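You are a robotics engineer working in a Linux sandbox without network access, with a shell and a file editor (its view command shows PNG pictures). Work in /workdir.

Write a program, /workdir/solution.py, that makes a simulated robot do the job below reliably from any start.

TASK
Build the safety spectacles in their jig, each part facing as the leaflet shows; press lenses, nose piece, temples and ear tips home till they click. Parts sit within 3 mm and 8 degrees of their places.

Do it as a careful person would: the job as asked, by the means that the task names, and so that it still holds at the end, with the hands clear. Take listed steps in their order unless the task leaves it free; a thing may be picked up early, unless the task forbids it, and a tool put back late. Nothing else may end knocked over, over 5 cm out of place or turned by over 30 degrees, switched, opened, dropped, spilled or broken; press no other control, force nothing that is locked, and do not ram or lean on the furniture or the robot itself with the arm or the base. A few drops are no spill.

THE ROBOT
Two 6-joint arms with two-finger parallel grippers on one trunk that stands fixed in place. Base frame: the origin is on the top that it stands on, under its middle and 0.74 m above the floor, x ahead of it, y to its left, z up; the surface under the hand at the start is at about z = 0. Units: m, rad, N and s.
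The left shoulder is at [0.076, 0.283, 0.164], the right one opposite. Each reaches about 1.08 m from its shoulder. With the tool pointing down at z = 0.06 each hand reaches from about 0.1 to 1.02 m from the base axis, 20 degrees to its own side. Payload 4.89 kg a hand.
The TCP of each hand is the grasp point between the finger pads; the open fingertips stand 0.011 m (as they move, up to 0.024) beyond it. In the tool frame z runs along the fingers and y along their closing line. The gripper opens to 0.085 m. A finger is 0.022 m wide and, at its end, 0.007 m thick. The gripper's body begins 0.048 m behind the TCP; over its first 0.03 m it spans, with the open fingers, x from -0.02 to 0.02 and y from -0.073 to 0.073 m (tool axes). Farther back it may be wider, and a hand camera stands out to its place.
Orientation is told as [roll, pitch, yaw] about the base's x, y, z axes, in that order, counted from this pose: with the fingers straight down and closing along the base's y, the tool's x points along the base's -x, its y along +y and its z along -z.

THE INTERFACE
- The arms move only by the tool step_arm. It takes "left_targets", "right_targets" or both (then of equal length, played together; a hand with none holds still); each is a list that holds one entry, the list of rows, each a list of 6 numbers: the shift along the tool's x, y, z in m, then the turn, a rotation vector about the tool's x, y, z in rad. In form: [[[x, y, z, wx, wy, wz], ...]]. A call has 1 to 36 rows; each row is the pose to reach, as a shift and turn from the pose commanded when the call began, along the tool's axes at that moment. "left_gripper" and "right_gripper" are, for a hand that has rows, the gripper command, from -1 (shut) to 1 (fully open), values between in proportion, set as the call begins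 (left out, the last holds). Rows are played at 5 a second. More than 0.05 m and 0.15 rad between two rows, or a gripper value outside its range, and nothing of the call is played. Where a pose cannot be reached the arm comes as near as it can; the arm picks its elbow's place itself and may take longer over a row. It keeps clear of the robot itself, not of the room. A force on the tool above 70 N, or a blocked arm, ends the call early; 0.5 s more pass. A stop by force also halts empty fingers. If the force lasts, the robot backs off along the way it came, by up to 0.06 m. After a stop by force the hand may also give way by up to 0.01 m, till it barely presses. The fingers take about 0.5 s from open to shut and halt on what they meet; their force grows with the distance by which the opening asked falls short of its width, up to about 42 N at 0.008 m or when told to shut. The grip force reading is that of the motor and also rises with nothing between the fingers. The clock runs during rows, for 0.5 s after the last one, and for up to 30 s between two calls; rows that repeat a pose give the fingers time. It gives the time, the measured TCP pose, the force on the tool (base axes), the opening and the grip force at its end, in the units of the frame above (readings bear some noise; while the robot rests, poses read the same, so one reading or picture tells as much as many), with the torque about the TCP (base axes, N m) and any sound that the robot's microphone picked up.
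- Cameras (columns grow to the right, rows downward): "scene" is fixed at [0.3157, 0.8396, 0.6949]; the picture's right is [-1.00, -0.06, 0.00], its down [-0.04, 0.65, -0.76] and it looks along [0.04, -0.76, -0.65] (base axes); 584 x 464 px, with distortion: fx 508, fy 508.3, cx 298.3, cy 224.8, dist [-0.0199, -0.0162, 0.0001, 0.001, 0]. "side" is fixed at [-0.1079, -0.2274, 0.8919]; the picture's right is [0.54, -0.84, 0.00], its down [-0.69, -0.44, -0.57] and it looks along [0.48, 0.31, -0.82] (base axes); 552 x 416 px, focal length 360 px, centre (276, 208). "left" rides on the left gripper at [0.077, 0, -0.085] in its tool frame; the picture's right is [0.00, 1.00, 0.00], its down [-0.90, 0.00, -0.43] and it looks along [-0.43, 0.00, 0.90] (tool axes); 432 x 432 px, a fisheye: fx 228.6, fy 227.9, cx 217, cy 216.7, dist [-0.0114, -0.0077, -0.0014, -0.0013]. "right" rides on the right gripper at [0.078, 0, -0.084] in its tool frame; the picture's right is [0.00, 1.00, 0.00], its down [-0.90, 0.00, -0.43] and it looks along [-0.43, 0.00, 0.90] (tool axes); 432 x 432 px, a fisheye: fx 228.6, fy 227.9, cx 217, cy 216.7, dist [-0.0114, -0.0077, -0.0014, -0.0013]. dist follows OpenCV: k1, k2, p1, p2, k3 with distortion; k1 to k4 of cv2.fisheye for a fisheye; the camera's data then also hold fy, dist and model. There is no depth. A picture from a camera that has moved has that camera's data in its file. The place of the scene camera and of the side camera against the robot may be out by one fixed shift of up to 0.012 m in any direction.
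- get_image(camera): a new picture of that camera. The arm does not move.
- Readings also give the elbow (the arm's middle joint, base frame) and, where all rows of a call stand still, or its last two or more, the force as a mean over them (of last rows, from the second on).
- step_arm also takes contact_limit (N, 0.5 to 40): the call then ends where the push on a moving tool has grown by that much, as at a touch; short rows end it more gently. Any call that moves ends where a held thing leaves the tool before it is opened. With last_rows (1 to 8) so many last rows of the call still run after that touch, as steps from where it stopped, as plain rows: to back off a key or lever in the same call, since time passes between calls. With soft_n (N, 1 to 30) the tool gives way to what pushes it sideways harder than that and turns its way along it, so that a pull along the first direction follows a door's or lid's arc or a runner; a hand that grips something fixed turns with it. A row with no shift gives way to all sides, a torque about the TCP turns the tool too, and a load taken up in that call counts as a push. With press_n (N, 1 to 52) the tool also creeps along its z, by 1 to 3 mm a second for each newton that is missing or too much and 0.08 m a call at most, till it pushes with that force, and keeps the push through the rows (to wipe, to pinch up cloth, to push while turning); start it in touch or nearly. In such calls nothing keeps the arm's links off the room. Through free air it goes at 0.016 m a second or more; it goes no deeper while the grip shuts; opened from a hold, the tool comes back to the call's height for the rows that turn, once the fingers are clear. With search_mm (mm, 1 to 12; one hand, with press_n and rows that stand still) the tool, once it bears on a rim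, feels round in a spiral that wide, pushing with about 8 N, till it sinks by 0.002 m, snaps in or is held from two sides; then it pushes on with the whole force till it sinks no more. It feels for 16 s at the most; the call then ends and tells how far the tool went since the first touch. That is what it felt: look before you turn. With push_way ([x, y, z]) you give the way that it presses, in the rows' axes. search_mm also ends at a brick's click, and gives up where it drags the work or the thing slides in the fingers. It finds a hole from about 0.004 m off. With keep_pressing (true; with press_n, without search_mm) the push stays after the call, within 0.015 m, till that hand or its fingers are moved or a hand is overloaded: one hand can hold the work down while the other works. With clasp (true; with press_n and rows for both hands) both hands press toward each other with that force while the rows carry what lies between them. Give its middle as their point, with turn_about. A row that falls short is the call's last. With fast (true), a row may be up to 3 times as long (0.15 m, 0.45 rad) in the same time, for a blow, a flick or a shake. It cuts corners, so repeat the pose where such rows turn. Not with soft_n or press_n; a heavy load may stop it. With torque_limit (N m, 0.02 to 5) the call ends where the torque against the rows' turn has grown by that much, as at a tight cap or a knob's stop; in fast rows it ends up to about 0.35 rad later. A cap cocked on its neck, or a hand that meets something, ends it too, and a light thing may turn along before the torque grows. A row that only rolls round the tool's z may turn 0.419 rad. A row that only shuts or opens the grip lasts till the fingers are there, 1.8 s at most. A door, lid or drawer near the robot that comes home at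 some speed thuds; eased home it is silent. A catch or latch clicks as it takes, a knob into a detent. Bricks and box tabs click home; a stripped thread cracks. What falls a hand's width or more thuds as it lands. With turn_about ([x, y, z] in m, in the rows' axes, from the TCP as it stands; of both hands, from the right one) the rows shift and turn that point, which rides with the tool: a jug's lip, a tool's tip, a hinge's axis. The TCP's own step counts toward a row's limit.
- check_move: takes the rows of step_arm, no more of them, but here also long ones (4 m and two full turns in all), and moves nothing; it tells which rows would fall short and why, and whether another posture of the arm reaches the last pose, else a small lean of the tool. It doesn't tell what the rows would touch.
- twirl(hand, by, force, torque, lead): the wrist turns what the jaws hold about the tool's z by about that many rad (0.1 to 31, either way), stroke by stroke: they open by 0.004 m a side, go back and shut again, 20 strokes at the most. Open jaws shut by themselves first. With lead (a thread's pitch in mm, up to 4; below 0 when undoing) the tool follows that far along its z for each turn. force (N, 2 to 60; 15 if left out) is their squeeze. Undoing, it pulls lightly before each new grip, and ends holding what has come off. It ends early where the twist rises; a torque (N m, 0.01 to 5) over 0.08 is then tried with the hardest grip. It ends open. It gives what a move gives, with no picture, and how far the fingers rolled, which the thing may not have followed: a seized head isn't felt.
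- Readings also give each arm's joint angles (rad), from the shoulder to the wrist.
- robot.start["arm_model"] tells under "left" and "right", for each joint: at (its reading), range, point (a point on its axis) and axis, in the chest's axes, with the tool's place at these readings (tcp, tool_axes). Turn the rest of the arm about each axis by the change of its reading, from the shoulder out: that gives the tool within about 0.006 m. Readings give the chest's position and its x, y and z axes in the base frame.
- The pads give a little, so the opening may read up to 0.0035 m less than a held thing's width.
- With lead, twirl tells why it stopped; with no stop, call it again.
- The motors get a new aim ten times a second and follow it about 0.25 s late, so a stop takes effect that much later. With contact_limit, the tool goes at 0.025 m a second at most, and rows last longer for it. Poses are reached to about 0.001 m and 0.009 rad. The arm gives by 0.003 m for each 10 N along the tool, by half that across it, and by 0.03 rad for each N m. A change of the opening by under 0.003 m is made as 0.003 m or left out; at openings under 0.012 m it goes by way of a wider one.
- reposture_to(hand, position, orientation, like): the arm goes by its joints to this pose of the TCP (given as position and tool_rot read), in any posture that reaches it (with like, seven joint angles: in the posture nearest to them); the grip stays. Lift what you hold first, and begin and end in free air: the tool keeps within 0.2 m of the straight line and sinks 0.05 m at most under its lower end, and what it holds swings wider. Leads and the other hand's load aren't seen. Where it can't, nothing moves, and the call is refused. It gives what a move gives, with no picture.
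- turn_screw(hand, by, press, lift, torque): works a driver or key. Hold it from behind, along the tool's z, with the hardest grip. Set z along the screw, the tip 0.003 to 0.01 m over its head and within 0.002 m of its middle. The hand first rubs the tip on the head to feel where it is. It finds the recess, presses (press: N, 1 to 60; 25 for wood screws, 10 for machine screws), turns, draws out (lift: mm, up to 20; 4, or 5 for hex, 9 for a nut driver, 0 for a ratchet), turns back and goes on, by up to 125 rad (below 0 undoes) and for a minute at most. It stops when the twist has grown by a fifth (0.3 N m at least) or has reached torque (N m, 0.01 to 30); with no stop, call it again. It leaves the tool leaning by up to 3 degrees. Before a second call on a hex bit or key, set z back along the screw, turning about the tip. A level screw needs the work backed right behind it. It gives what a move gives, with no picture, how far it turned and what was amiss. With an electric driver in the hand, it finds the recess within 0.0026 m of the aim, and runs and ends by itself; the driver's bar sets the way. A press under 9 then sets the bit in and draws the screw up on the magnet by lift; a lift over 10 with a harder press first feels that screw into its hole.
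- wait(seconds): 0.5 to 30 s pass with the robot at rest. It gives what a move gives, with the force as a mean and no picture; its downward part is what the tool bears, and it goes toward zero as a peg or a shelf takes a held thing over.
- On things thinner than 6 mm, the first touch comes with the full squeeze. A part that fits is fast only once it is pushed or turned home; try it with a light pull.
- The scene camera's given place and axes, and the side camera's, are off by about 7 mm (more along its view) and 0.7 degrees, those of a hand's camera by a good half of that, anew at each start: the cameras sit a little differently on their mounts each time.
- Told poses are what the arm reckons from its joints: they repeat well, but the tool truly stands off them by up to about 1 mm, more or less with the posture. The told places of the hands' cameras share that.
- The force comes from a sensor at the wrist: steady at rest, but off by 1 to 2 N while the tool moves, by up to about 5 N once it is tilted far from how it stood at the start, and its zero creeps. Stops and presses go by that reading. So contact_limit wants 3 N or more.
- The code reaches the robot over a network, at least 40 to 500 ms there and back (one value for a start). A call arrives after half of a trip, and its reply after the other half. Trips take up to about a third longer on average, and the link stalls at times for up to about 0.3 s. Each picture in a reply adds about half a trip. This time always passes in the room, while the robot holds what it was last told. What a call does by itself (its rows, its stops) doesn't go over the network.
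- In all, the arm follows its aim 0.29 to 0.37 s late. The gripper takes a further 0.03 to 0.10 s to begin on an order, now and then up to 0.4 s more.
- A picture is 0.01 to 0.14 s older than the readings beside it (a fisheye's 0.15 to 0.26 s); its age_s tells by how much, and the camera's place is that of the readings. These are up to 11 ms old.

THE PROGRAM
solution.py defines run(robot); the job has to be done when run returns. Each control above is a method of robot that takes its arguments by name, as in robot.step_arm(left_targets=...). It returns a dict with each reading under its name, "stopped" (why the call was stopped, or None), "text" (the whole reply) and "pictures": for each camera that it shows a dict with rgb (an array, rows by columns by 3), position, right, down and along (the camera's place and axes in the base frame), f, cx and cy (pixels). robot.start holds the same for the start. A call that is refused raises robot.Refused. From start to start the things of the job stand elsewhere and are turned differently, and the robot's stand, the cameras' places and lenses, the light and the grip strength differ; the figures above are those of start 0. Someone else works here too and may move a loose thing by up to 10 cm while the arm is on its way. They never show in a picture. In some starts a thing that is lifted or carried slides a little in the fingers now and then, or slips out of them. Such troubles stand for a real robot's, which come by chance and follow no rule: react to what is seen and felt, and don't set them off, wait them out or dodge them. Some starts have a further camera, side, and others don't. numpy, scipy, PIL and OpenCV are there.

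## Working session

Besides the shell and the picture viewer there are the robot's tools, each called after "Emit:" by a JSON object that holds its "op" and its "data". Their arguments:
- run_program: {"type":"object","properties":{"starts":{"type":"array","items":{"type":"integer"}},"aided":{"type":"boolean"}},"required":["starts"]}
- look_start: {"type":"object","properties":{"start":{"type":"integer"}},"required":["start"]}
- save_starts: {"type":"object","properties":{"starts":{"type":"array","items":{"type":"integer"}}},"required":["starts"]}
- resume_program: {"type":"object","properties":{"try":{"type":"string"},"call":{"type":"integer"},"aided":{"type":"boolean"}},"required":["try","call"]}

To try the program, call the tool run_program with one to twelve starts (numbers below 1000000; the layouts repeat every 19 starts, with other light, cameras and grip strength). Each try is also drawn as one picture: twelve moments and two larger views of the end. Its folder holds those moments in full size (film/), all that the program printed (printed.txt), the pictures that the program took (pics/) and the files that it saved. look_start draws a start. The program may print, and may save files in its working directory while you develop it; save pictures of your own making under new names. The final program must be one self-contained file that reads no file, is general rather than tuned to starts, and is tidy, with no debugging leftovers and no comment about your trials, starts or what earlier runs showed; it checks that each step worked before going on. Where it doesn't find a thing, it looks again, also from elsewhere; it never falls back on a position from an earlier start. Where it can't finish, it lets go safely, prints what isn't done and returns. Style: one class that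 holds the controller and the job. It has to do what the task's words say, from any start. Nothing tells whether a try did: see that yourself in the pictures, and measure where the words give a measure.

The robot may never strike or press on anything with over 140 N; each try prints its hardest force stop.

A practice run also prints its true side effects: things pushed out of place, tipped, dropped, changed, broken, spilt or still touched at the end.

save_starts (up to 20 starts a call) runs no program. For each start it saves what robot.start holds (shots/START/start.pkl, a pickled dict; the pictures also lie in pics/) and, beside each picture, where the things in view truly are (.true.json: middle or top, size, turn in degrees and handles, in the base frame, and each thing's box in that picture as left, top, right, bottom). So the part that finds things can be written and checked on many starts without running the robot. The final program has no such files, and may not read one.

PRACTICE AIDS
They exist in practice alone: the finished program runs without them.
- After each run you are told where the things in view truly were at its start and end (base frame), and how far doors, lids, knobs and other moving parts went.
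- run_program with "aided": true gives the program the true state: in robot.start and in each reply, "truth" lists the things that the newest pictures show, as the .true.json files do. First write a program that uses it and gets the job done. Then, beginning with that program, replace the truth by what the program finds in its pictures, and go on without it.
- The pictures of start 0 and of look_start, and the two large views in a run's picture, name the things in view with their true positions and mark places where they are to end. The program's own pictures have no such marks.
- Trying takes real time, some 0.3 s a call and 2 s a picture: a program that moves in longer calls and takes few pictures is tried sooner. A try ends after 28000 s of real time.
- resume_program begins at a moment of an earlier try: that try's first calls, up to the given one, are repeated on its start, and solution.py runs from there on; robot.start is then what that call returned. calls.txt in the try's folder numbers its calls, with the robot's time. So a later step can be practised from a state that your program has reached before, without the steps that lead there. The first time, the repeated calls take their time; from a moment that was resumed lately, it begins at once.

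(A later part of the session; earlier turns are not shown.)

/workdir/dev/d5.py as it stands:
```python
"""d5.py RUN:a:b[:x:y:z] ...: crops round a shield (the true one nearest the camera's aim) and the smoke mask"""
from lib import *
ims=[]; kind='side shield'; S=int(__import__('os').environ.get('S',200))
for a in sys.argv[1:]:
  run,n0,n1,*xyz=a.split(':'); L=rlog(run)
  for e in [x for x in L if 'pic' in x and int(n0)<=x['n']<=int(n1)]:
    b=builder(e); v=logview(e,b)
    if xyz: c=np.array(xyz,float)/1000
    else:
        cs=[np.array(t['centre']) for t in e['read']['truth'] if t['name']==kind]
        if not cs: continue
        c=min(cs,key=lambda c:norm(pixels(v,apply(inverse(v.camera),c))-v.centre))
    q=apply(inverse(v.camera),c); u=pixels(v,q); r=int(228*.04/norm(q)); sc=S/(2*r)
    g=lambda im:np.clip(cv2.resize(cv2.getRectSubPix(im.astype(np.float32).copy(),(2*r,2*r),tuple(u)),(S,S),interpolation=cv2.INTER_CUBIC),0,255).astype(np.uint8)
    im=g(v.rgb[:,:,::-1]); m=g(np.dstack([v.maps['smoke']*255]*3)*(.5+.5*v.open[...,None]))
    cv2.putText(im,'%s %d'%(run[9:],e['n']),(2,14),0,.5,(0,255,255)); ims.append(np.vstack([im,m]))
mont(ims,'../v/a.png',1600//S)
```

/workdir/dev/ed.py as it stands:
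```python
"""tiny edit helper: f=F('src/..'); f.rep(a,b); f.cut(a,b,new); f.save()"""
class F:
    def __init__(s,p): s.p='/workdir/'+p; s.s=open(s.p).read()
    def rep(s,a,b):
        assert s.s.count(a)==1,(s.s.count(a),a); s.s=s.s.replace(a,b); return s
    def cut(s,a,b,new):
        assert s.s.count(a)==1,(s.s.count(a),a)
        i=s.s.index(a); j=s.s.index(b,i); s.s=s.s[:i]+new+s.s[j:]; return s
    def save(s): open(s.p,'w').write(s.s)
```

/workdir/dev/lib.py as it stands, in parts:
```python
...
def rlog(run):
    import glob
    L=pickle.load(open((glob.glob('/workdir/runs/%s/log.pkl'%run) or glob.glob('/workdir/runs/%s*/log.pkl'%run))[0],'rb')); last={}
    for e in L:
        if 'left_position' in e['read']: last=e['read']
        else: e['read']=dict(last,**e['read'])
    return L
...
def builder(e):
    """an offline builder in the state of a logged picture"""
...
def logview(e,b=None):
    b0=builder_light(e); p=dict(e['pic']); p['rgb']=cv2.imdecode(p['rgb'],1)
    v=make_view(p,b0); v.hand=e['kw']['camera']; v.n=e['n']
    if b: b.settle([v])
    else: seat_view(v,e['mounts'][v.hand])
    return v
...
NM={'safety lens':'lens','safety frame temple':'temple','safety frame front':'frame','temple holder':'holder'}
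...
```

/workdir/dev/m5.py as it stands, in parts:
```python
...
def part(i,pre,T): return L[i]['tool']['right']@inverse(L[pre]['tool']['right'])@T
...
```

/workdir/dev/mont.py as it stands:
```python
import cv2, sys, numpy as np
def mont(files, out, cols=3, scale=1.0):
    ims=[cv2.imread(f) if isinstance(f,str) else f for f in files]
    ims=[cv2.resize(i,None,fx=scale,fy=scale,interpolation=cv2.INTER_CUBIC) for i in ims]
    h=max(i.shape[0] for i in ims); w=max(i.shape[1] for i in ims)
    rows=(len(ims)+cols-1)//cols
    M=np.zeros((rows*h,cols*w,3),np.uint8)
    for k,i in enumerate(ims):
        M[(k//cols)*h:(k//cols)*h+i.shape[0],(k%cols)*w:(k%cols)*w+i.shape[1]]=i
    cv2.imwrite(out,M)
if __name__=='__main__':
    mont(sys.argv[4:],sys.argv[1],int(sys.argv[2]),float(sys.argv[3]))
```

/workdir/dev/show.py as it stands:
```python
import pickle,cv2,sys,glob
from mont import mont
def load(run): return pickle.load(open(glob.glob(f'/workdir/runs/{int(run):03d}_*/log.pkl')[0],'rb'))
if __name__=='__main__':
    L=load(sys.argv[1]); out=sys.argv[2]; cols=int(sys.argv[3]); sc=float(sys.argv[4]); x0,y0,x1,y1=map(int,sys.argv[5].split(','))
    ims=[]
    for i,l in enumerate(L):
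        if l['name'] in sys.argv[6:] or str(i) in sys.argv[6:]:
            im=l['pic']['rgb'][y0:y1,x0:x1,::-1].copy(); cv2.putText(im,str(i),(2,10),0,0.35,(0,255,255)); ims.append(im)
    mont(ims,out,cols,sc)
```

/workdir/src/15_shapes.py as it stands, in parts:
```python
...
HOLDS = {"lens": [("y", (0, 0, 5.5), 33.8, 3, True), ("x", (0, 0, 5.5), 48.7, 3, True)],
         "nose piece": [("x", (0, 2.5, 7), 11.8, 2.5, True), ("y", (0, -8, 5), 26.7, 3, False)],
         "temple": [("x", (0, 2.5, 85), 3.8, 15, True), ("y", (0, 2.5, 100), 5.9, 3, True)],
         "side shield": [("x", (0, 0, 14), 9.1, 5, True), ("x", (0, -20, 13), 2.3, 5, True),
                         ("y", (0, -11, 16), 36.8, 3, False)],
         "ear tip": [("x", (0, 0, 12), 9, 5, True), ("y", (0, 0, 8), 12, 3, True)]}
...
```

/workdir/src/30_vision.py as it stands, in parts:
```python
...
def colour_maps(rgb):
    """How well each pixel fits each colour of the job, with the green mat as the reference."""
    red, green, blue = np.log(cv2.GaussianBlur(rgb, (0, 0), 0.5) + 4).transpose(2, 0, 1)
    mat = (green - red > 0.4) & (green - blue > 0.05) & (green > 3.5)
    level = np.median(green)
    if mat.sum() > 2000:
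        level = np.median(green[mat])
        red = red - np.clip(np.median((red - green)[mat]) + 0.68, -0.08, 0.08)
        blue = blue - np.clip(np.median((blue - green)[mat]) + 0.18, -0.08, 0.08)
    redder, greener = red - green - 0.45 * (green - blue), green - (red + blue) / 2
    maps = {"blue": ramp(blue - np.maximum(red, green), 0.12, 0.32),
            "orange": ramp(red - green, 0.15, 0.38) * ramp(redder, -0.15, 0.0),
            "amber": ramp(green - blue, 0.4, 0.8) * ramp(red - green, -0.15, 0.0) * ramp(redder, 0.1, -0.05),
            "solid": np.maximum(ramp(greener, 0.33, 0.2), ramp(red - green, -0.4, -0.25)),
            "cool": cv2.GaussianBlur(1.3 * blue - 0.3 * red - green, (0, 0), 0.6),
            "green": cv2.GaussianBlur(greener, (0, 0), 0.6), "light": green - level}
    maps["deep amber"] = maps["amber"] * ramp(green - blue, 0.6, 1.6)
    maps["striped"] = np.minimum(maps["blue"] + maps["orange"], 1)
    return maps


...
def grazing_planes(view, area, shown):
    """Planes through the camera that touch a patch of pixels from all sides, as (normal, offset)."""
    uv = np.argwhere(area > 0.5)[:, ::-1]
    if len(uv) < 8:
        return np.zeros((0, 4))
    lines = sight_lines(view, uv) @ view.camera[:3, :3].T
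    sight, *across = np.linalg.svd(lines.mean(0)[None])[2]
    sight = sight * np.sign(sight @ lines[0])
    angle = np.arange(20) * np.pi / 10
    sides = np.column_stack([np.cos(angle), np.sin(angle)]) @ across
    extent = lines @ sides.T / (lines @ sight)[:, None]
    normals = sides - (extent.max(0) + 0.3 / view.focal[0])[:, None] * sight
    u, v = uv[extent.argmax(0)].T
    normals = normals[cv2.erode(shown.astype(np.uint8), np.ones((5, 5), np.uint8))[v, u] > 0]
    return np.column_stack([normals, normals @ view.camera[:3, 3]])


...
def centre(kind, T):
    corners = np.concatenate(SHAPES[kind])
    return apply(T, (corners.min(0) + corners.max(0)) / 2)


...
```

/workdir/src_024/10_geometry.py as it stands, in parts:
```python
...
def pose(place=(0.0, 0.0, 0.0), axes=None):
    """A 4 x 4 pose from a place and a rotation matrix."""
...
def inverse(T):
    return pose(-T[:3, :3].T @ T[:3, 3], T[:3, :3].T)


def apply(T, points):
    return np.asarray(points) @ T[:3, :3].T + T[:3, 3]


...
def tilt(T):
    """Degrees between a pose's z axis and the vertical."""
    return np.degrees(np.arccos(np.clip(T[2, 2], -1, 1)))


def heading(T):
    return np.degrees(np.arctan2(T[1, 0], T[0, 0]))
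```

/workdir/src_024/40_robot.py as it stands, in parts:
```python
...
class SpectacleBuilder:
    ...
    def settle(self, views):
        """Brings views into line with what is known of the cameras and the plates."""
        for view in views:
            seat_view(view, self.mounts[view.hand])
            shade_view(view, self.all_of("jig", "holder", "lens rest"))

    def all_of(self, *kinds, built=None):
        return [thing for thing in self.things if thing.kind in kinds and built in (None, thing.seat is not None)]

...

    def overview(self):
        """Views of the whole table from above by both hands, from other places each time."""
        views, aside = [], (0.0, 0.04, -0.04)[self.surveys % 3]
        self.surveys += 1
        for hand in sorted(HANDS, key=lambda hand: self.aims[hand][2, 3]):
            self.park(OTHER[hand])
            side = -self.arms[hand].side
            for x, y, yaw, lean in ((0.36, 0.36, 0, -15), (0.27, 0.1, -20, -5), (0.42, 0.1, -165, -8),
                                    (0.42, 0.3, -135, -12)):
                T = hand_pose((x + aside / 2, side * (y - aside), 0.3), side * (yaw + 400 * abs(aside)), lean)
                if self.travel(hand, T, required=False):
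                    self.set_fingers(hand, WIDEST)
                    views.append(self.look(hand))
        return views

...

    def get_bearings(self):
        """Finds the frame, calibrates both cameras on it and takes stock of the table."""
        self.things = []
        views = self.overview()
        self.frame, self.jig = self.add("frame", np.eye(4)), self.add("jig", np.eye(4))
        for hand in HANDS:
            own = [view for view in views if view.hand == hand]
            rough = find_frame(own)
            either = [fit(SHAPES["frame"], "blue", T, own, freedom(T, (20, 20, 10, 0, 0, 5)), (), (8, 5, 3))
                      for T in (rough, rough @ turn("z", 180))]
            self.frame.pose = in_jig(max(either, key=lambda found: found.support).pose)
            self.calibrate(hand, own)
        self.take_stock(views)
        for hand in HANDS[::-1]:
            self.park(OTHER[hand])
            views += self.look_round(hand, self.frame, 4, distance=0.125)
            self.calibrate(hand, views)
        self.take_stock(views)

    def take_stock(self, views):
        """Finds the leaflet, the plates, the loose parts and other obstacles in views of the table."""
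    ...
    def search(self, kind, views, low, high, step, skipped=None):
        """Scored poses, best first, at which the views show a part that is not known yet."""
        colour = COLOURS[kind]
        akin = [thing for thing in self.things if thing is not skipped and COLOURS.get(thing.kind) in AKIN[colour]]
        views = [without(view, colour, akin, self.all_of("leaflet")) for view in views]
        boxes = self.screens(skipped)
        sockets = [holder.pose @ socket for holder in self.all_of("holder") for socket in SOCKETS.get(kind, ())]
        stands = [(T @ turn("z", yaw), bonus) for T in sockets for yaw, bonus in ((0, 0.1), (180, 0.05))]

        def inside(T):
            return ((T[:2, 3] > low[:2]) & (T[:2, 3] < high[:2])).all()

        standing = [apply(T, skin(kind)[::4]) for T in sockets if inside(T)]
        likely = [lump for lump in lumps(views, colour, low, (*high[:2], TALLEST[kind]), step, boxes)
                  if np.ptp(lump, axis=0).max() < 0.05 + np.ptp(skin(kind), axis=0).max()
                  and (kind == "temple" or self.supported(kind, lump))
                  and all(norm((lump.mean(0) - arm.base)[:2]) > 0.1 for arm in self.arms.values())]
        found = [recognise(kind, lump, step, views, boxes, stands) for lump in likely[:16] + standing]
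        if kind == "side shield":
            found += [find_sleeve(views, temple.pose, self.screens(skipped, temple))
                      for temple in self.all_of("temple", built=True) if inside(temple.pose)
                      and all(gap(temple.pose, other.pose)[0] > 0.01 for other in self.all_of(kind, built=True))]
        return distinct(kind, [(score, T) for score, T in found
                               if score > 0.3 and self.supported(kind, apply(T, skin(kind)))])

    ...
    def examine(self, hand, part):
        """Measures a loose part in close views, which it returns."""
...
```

View /workdir/v/a.png

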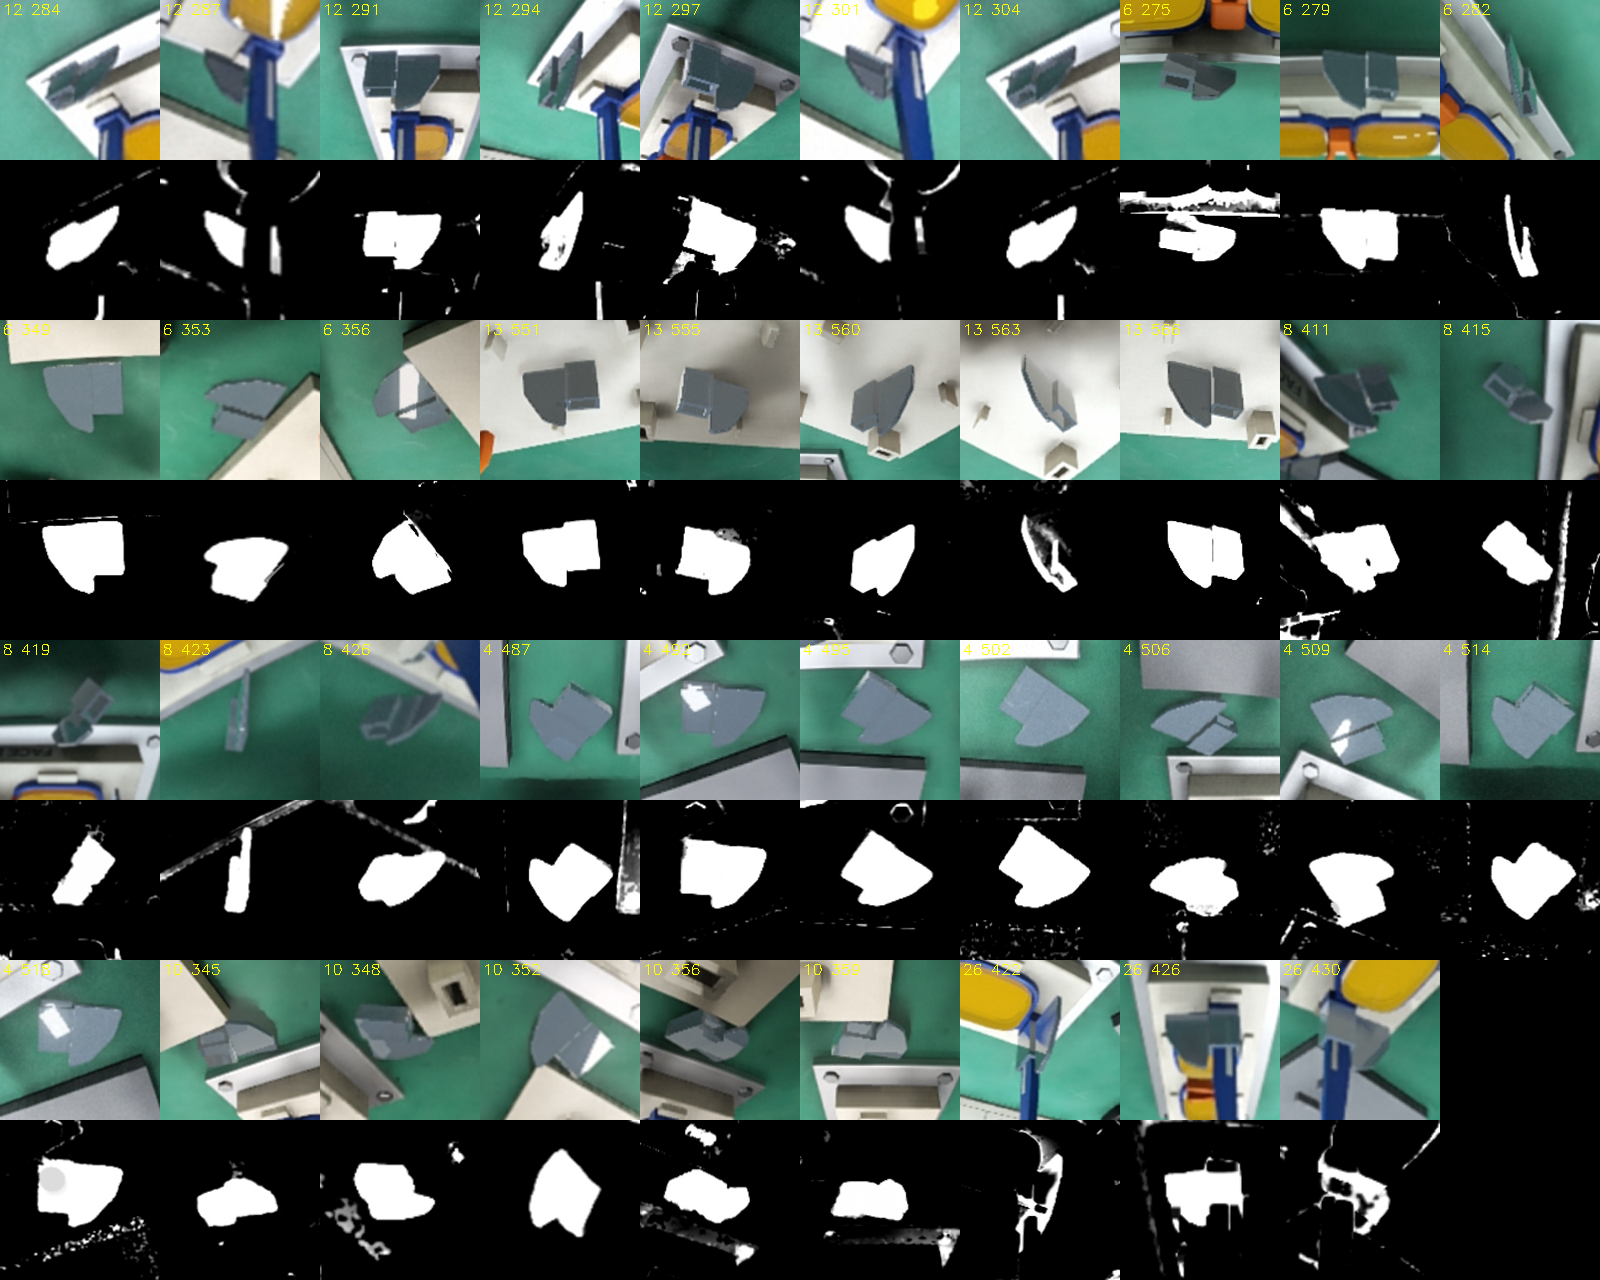

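```bash
cd /workdir/dev; cat > exa.py <<'EOF'
"""exa.py kind [RUN...]: redo all logged examines offline"""
from lib import *
import glob,os
from multiprocessing import Pool
kind=sys.argv[1]
def one(run):
    L=rlog(run); groups=[]; last=None; out=[]
    for e in L:
        if 'pic' in e:
            if 'examine' in e['where'] and e['read'].get('truth'):
                b=builder(e); v=logview(e)
                ps=[t for t in b.things if t.kind in HOLDS and t.seat is None]
                if not ps: continue
                def off(t):
                    q=apply(inverse(v.camera),centre(t.kind,t.pose)); return np.arccos(q[2]/norm(q))
                t=min(ps,key=off); key=(t.kind,t.pose.tobytes(),e['kw']['camera'])
                if key!=last: groups.append((t.kind,t.pose,[]))
                groups[-1][2].append(e); last=key
            else: last=None
    for k,T0,E in groups:
        if k!=kind: continue
        b=builder(E[0]); views=[logview(e,b) for e in E]; part=[t for t in b.things if np.array_equal(t.pose,T0) and t.kind==k][0]
        trs=[t for e in E for t in e['read']['truth'] if NM.get(t['name'],t['name'])==kind]; mid=centre(kind,T0)
        if not trs: continue
        tr=min(trs,key=lambda t:norm(t['centre']-mid))
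        if norm(tr['centre']-mid)>.05: continue
        feed=[views[:3],views[3:5]]; used=[]
        def lr(*a,**k): used.append(1); return feed.pop(0) if feed else []
        b.look_round=lr; t0=time.time()
        try:
            b.examine(views[0].hand,part); d=(centre(kind,part.pose)-(part.pose[:3,2]*.003 if kind=='temple' else 0)-tr['centre'])*1000
            y=(heading(part.pose)-tr['yaw']+180)%360-180; tl=tilt(part.pose)-tr['tilt']
            if kind=='lens': y=(y+90)%180-90
            bad=norm(d)>3 or abs(tl)>4 or (abs(y)>4 and tr['tilt']<60)
            o='%s s%.2f r%d d%s y%d t%d'%('BAD' if bad else 'ok ',part.score,len(used),np.round(d,1).tolist(),y,tl)
        except RuntimeError: o='LOST'
        out.append('%s:%d:%d (z%d t%d) %s %.0fs'%(run,E[0]['n'],E[-1]['n'],tr['centre'][2]*1000,tr['tilt'],o,time.time()-t0))
    return out
if __name__=='__main__':
    runs=sys.argv[2:] or [os.path.basename(os.path.dirname(f)) for f in sorted(glob.glob('/workdir/runs/02[3-9]*/log.pkl'))]
    with Pool(2) as p: R=sum(p.map(one,runs,1),[])
    print('\n'.join(r for r in R if ' ok ' not in r or os.environ.get('ALL'))); print(len(R),'ok',sum(' ok ' in r for r in R),'one round',sum(' r1 ' in r for r in R))
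EOF
export OMP_NUM_THREADS=1 OPENBLAS_NUM_THREADS=1; time ALL=1 python exa.py "side shield"
```

```text
023_start1:297:305 (z17 t0) ok  s0.94 r1 d[-0.7, 1.0, 0.1] y0 t0 0s
023_start1:336:350 (z51 t0) ok  s0.99 r1 d[-0.0, 1.3, -0.3] y0 t0 0s
023_start1:391:407 (z29 t0) ok  s0.92 r1 d[-0.6, 1.2, 0.0] y0 t0 1s
023_start2:246:246 (z17 t0) LOST 0s
023_start2:290:298 (z17 t0) ok  s0.87 r1 d[-0.2, -0.7, 0.1] y0 t0 0s
023_start2:326:339 (z51 t0) ok  s0.84 r1 d[-0.7, -0.8, -0.2] y0 t0 1s
023_start2:378:386 (z17 t0) ok  s0.93 r1 d[-0.1, -0.5, -0.1] y0 t0 0s
023_start2:413:426 (z51 t1) BAD s0.91 r1 d[1.2, -0.3, 34.8] y-1 t0 1s
023_start3:213:213 (z17 t0) LOST 0s
023_start3:220:220 (z17 t0) LOST 0s
023_start3:296:304 (z17 t0) ok  s0.94 r1 d[-0.5, -0.6, 0.7] y0 t0 0s
023_start3:331:331 (z17 t0) LOST 0s
023_start3:334:345 (z51 t0) ok  s0.78 r1 d[0.2, -1.6, 0.3] y1 t0 1s
023_start3:351:358 (z17 t0) ok  s0.83 r1 d[1.9, -0.8, 0.3] y0 t0 0s
023_start3:384:398 (z51 t0) ok  s0.97 r1 d[2.2, -0.6, 0.4] y0 t0 1s
024_start0:263:270 (z17 t0) ok  s0.97 r1 d[0.4, -0.7, -0.3] y0 t0 0s
024_start0:297:304 (z51 t0) ok  s1.00 r1 d[0.1, -1.3, 0.1] y0 t0 1s
024_start0:311:318 (z17 t0) ok  s0.94 r1 d[0.8, -1.2, 0.2] y0 t0 0s
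024_start0:327:333 (z17 t0) ok  s0.96 r1 d[0.3, -1.2, 0.2] y0 t0 0s
024_start0:360:367 (z51 t0) ok  s1.00 r1 d[-0.4, -1.3, -0.0] y0 t0 1s
024_start10:267:267 (z17 t0) LOST 0s
024_start10:274:281 (z17 t0) ok  s0.90 r1 d[1.1, -0.6, 0.2] y0 t0 0s
024_start10:289:302 (z17 t0) ok  s0.95 r1 d[0.4, -1.0, -0.3] y0 t0 0s
024_start10:330:337 (z51 t0) ok  s1.00 r1 d[0.1, -0.2, 0.0] y0 t0 1s
024_start10:345:359 (z9 t74) ok  s0.86 r1 d[0.7, -0.4, -0.2] y1 t0 1s
024_start10:381:388 (z17 t0) ok  s0.95 r1 d[0.9, -1.0, -0.1] y0 t0 0s
024_start10:414:421 (z51 t0) ok  s1.00 r1 d[1.3, -0.3, 0.3] y0 t0 0s
024_start12:291:304 (z25 t0) ok  s0.87 r1 d[-1.8, 0.6, 0.2] y0 t0 1s
024_start12:343:350 (z17 t0) ok  s0.80 r1 d[-1.7, 0.3, 0.2] y0 t0 1s
024_start12:378:386 (z51 t0) ok  s1.00 r1 d[-1.1, 0.9, 0.1] y0 t0 1s
024_start13:379:379 (z29 t0) LOST 0s
024_start13:431:431 (z29 t0) LOST 0s
024_start13:473:480 (z17 t0) ok  s0.93 r1 d[0.6, 0.7, -0.1] y0 t0 0s
024_start13:488:496 (z17 t0) ok  s0.93 r1 d[0.0, 0.9, 0.4] y0 t0 0s
024_start13:523:531 (z51 t0) ok  s0.96 r1 d[0.3, 0.6, 0.1] y0 t0 0s
024_start13:534:538 (z29 t0) ok  s0.97 r1 d[-0.0, 1.5, 0.1] y0 t0 0s
024_start13:551:566 (z29 t0) ok  s0.94 r1 d[0.6, 1.0, 0.2] y0 t0 0s
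024_start13:592:599 (z51 t0) ok  s1.00 r1 d[0.4, 1.1, 0.2] y0 t0 0s
024_start2:224:224 (z17 t0) LOST 0s
024_start2:273:281 (z17 t0) ok  s0.86 r1 d[-0.2, -0.7, -0.1] y0 t0 0s
024_start2:309:316 (z51 t0) ok  s0.98 r1 d[-0.7, -0.7, -0.1] y0 t0 1s
024_start2:322:329 (z17 t0) ok  s0.95 r1 d[-0.2, -0.4, 0.0] y0 t0 0s
024_start2:356:363 (z51 t0) ok  s1.00 r1 d[-0.4, -1.4, -0.2] y0 t0 0s
024_start26:314:314 (z17 t0) LOST 0s
024_start26:318:318 (z17 t0) LOST 0s
024_start26:367:375 (z17 t0) ok  s0.94 r1 d[1.0, 0.0, 0.2] y0 t0 1s
024_start26:383:392 (z17 t0) ok  s0.87 r1 d[0.6, 0.7, 0.7] y0 t0 0s
024_start26:422:430 (z51 t0) ok  s0.68 r1 d[0.7, 0.8, 1.0] y0 t0 1s
024_start26:469:476 (z51 t0) ok  s0.71 r1 d[0.9, 0.2, -0.1] y0 t0 1s
024_start26:482:489 (z17 t0) ok  s0.96 r1 d[0.7, 0.0, 0.5] y0 t0 1s
024_start26:498:512 (z17 t0) ok  s0.97 r1 d[1.1, -0.7, 0.6] y0 t0 1s
024_start26:538:545 (z51 t0) ok  s1.00 r1 d[0.6, -0.1, 0.2] y0 t0 1s
024_start4:330:330 (z17 t0) LOST 0s
024_start4:386:401 (z17 t0) ok  s0.79 r1 d[-1.6, 0.6, 0.0] y-1 t0 0s
024_start4:429:436 (z51 t0) ok  s1.00 r1 d[-0.5, -0.3, 0.1] y0 t0 1s
024_start4:487:495 (z5 t90) ok  s0.88 r1 d[-0.4, 0.1, -0.4] y-39 t0 0s
024_start4:502:518 (z5 t90) ok  s0.92 r2 d[0.4, -1.4, -0.5] y179 t0 1s
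024_start5:472:485 (z5 t90) ok  s0.89 r1 d[1.3, 1.2, -0.1] y-30 t0 1s
024_start5:510:518 (z17 t0) ok  s0.90 r1 d[0.5, -0.2, 0.1] y0 t0 0s
024_start6:191:191 (z25 t0) LOST 0s
024_start6:195:195 (z4 t90) LOST 0s
024_start6:275:282 (z25 t0) ok  s0.80 r1 d[-0.5, 0.7, -0.1] y0 t0 0s
024_start6:303:310 (z17 t0) ok  s0.94 r1 d[0.3, 0.4, -0.1] y0 t0 0s
024_start6:336:343 (z51 t0) ok  s1.00 r1 d[0.4, 0.9, 0.2] y0 t0 0s
024_start6:349:356 (z4 t90) ok  s0.94 r1 d[-1.4, 1.3, 0.3] y7 t1 0s
024_start6:391:398 (z4 t90) ok  s0.94 r1 d[-1.1, 1.3, 0.0] y-2 t0 0s
024_start6:433:440 (z4 t90) ok  s0.95 r1 d[-1.2, 1.5, -0.1] y-2 t0 0s
024_start8:180:180 (z17 t0) LOST 0s
024_start8:260:275 (z22 t16) ok  s0.74 r2 d[0.8, -0.5, 0.2] y0 t0 1s
024_start8:315:323 (z17 t0) LOST 1s
024_start8:351:358 (z51 t0) ok  s1.00 r1 d[0.0, -0.8, 0.1] y0 t0 1s
024_start8:411:426 (z22 t16) ok  s0.85 r1 d[0.7, -0.3, 0.0] y0 t0 0s
72 ok 56 one round 55
real	0m33.829s
user	0m50.156s
sys	0m0.533s
```

```bash
cd /workdir/dev; export OMP_NUM_THREADS=1 OPENBLAS_NUM_THREADS=1; sed -i 's/        if k!=kind: continue/        if k!=kind or len(E)<2: continue/' exa.py; python ex.py 024_start8:315:323 023_start2:413:426 | cut -c1-170; S=200 python d5.py 024_start8:315:323:314:-61:17 023_start2:413:426
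```

```text
024_start8:315:323 [315, 320, 323] believed [314. -61.  17.] true [0.314, -0.061, 0.017] 134.0 0
   lump 1799 [274. -81.   1.] [334. -43.  38.] score 0.37 (array([-3.4,  1.3, -2.9]), (np.float64(62.4), np.float64(90.5)))
   lump 26 [ 302. -106.   41.] [322. -93.  51.] score 0.17 (array([ -3.4, -39.3,  30.9]), (np.float64(-26.7), np.float64(4.5)))
  -> [np.float64(0.37)] 0.4s
023_start2:413:426 [413, 416, 420, 423, 426] believed [246. 116.  51.] true [0.246, 0.116, 0.051] -88.0 1
   lump 3564 [226.  78.  28.] [274. 161. 104.] score 0.25 (array([ 2.8,  5.6, 12.3]), (np.float64(-42.0), np.float64(91.7)))
   lump 30 [231.  66.  38.] [244.  76.  56.] score 0.21 (array([ -8.8, -51.8,   0.2]), (np.float64(-117.3), np.float64(3.3)))
   lump 19 [216. 143.  14.] [224. 166.  41.] score 0.22 (array([-26.7,  30.5, -23.5]), (np.float64(-8.3), np.float64(7.3)))
  -> [np.float32(0.91)] 0.5s
   lump 2505 [224.  88.  34.] [266. 138. 104.] score 0.27 (array([ 5.3, -5.3, 17.2]), (np.float64(42.2), np.float64(83.7)))
   lump 57 [211. 136.  11.] [221. 148.  26.] score 0.20 (array([-29.7,  23. , -36.8]), (np.float64(154.4), np.float64(2.2)))
   lump 19 [211.  66.  11.] [214.  78.  16.] score 0.26 (array([-18.7, -46.8, -34.6]), (np.float64(71.4), np.float64(2.4)))
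  -> [np.float32(0.79)] 0.8s
```

View /workdir/v/a.png

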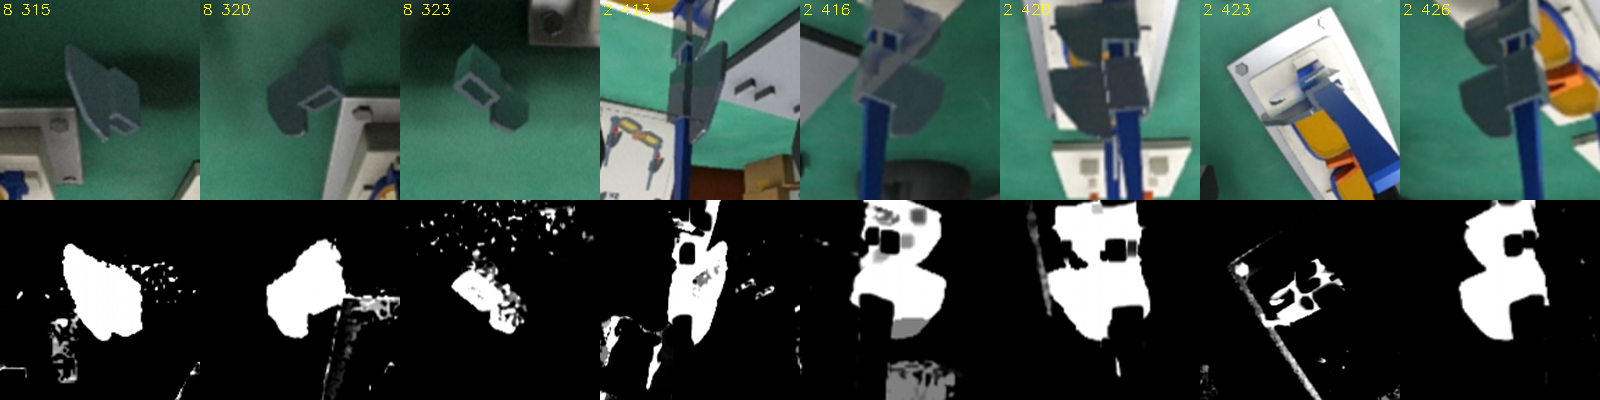

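```bash
cd /workdir/dev; export OMP_NUM_THREADS=1 OPENBLAS_NUM_THREADS=1; cat > sva.py <<'EOF'
"""sva.py [RUN...]: redo the logged surveys offline"""
from lib import *
import glob,os
from multiprocessing import Pool
def one(run):
    L=rlog(run); P=[e for e in L if 'pic' in e]; out=[]; jobs=[]
    first=[e for e in P if 'get_bearings' in e['where']]
    k=P.index(first[-1])
    if k+1<len(P) and len(first)<=17: jobs.append((first,P[k+1]))
    cur=[]
    for e in P[k+1:]:
        if 'overview' in e['where']: cur.append(e)
        elif cur: jobs.append((cur,cur[0])); cur=[]
    for E,st in jobs:
        b=builder(st); b.things=[t for t in b.things if t.seat is not None or t.kind not in HOLDS]; views=[logview(e,b) for e in E]
        tr={}
        for e in E:
            for t in e['read'].get('truth') or []:
                if 'size' in t: tr[(t['name'],tuple(np.round(np.array(t['centre'])/.004)))]=t
        tr=list(tr.values()); t0=time.time(); b.take_stock(views); o=[]; bad=0
        for t in b.things:
            if t.seat is None and t.kind in(*HOLDS,'holder','lens rest'):
                c=[x for x in tr if NM.get(x['name'],x['name'])==t.kind]; m=centre(t.kind,t.pose)
                if not c: continue
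                x=min(c,key=lambda x:norm(x['centre']-m)); d=norm((x['centre']-m)[:2 if t.kind not in HOLDS else 3])*1000; y=(heading(t.pose)-x['yaw']+90)%180-90
                wrong=d>8 or (t.kind not in HOLDS and (d>3 or abs(y)>1)); bad+=d>12
                if t.kind=='side shield' or wrong: o.append('%s %.2f d%d%s'%(t.kind[:4],t.score,d,' y%.1f'%y if t.kind not in HOLDS else ' t%d'%(tilt(t.pose)-x['tilt']) if d<12 else ' PHANTOM%s'%np.round(m*1000).astype(int).tolist()))
        miss=9-len(b.all_of(*HOLDS))
        out.append('%s:%d n%d %s %s cl%d %.0fs'%(run,E[-1]['n'],len(E),' | '.join(o),'MISSING %d'%miss if miss else '',len(b.clutter),time.time()-t0))
    return out
if __name__=='__main__':
    runs=sys.argv[1:] or [os.path.basename(os.path.dirname(f)) for f in sorted(glob.glob('/workdir/runs/02[3-9]*/log.pkl'))]
    with Pool(2) as p: R=sum(p.map(one,runs,1),[])
    print('\n'.join(R)); print(len(R),'phantoms',sum(r.count('PHANTOM') for r in R),'missing',sum('MISSING' in r for r in R))
EOF
python - <<'EOF'
from ed import F
f=F('src/30_vision.py')
f.rep('''"cool": cv2.GaussianBlur(1.3 * blue - 0.3 * red - green, (0, 0), 0.6),''','''"cool": cv2.medianBlur(cv2.GaussianBlur(1.3 * blue - 0.3 * red - green, (0, 0), 0.6), 3),''')
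f.rep('''    uv = np.argwhere(area > 0.5)[:, ::-1]
    if len(uv) < 8:''','''    labels = ndimage.label(area > 0.5)[0]
    sizes = np.bincount(labels[labels > 0], minlength=1)
    uv = np.argwhere((sizes > 0.15 * sizes.max())[labels])[:, ::-1]
    if len(uv) < 8:''')
f.save()
f=F('src/40_robot.py')
f.rep('''for yaw, bonus in ((0, 0.1), (180, 0.05))]
''','''for yaw, bonus in ((0, 0.1), (180, 0.05))]
        stands += [(skipped.pose, 0.0)] if skipped else []
''').save()
EOF
python exa.py "side shield"; time python sva.py
```

```text
023_start2:413:426 (z51 t1) BAD s0.91 r1 d[1.1, -0.4, 34.9] y-1 t0 1s
58 ok 57 one round 58
023_start0:61 n16 hold 1.00 d3 y0.5 | side 0.89 d1 t1 | side 0.87 d1 t0  cl30 35s
023_start1:66 n16 side 0.80 d1 t2 | side 0.59 d1 t2  cl39 34s
023_start1:384 n8 side 0.79 d1 t0 | side 0.68 d2 t3  cl36 10s
023_start2:66 n16 hold 1.00 d3 y-0.6 | side 0.90 d1 t2 | side 0.82 d1 t1  cl30 34s
023_start2:371 n8 side 0.85 d1 t1 | side 0.60 d1 t0  cl33 11s
023_start3:66 n16 side 0.88 d1 t0 | side 0.68 d1 t1  cl21 30s
023_start3:430 n8 side 0.68 d0 t0  cl21 9s
023_start7:60 n16 hold 1.00 d3 y0.0 | side 0.80 d0 t0 | side 0.61 d1 t1  cl12 30s
023_start7:172 n8 side 0.69 d0 t2 | side 0.59 d0 t2  cl14 14s
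024_start0:61 n16 hold 1.00 d3 y0.5 | side 0.88 d0 t2 | side 0.87 d1 t0  cl30 29s
024_start10:66 n16 side 0.84 d0 t0 | side 0.73 d1 t3  cl16 32s
024_start12:67 n16 side 0.78 d1 t1 | side 0.66 d2 t3  cl26 39s
024_start12:336 n8 side 0.71 d2 t5 | side 0.67 d2 t3  cl25 11s
024_start12:435 n8 side 0.67 d2 t3  cl34 8s
024_start13:66 n16 side 0.81 d1 t0 | side 0.79 d0 t1  cl18 36s
024_start13:267 n8 side 0.79 d0 t2 | side 0.71 d1 t2  cl17 10s
024_start13:372 n8 side 0.82 d1 t1 | side 0.79 d1 t1  cl19 10s
024_start2:66 n16 hold 1.00 d3 y-0.7 | side 0.89 d1 t2 | side 0.82 d1 t2  cl30 30s
024_start26:60 n16 side 0.76 d1 t0 | side 0.62 d0 t1  cl12 24s
024_start26:261 n8 side 0.68 d0 t2 | side 0.55 d0 t3  cl15 10s
024_start26:463 n8 side 0.64 d3 t3 | side 0.63 d0 t1  cl18 7s
024_start4:65 n16 side 0.82 d1 t0 | side 0.61 d1 t4  cl27 31s
024_start4:199 n8 side 0.85 d0 t-2 | side 0.65 d2 t2  cl33 15s
024_start4:484 n8 side 0.81 d1 t-3  cl35 8s
024_start5:61 n16 side 0.83 d0 t0 | side 0.83 d0 t0  cl37 36s
024_start5:264 n8 side 0.83 d0 t5 | side 0.82 d1 t0  cl25 13s
024_start5:375 n8 side 0.84 d1 t3 | side 0.80 d1 t-1  cl44 14s
024_start6:60 n16 side 0.77 d1 t0 | side 0.72 d2 t1  cl19 31s
024_start6:388 n8 side 0.72 d2 t0  cl22 6s
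024_start6:430 n8 side 0.77 d2 t-1  cl22 7s
024_start8:60 n16 hold 1.00 d5 y0.0 | temp 0.66 d21 PHANTOM[126, -149, 88] | side 0.87 d0 t2 | side 0.77 d1 t0  cl18 38s
024_start8:308 n8 side 0.77 d2 t-7 | side 0.66 d0 t4  cl22 11s
024_start8:407 n8 side 0.77 d2 t-7  cl34 7s
33 phantoms 1 missing 0
real	6m15.062s
user	10m13.889s
sys	0m7.741s
```

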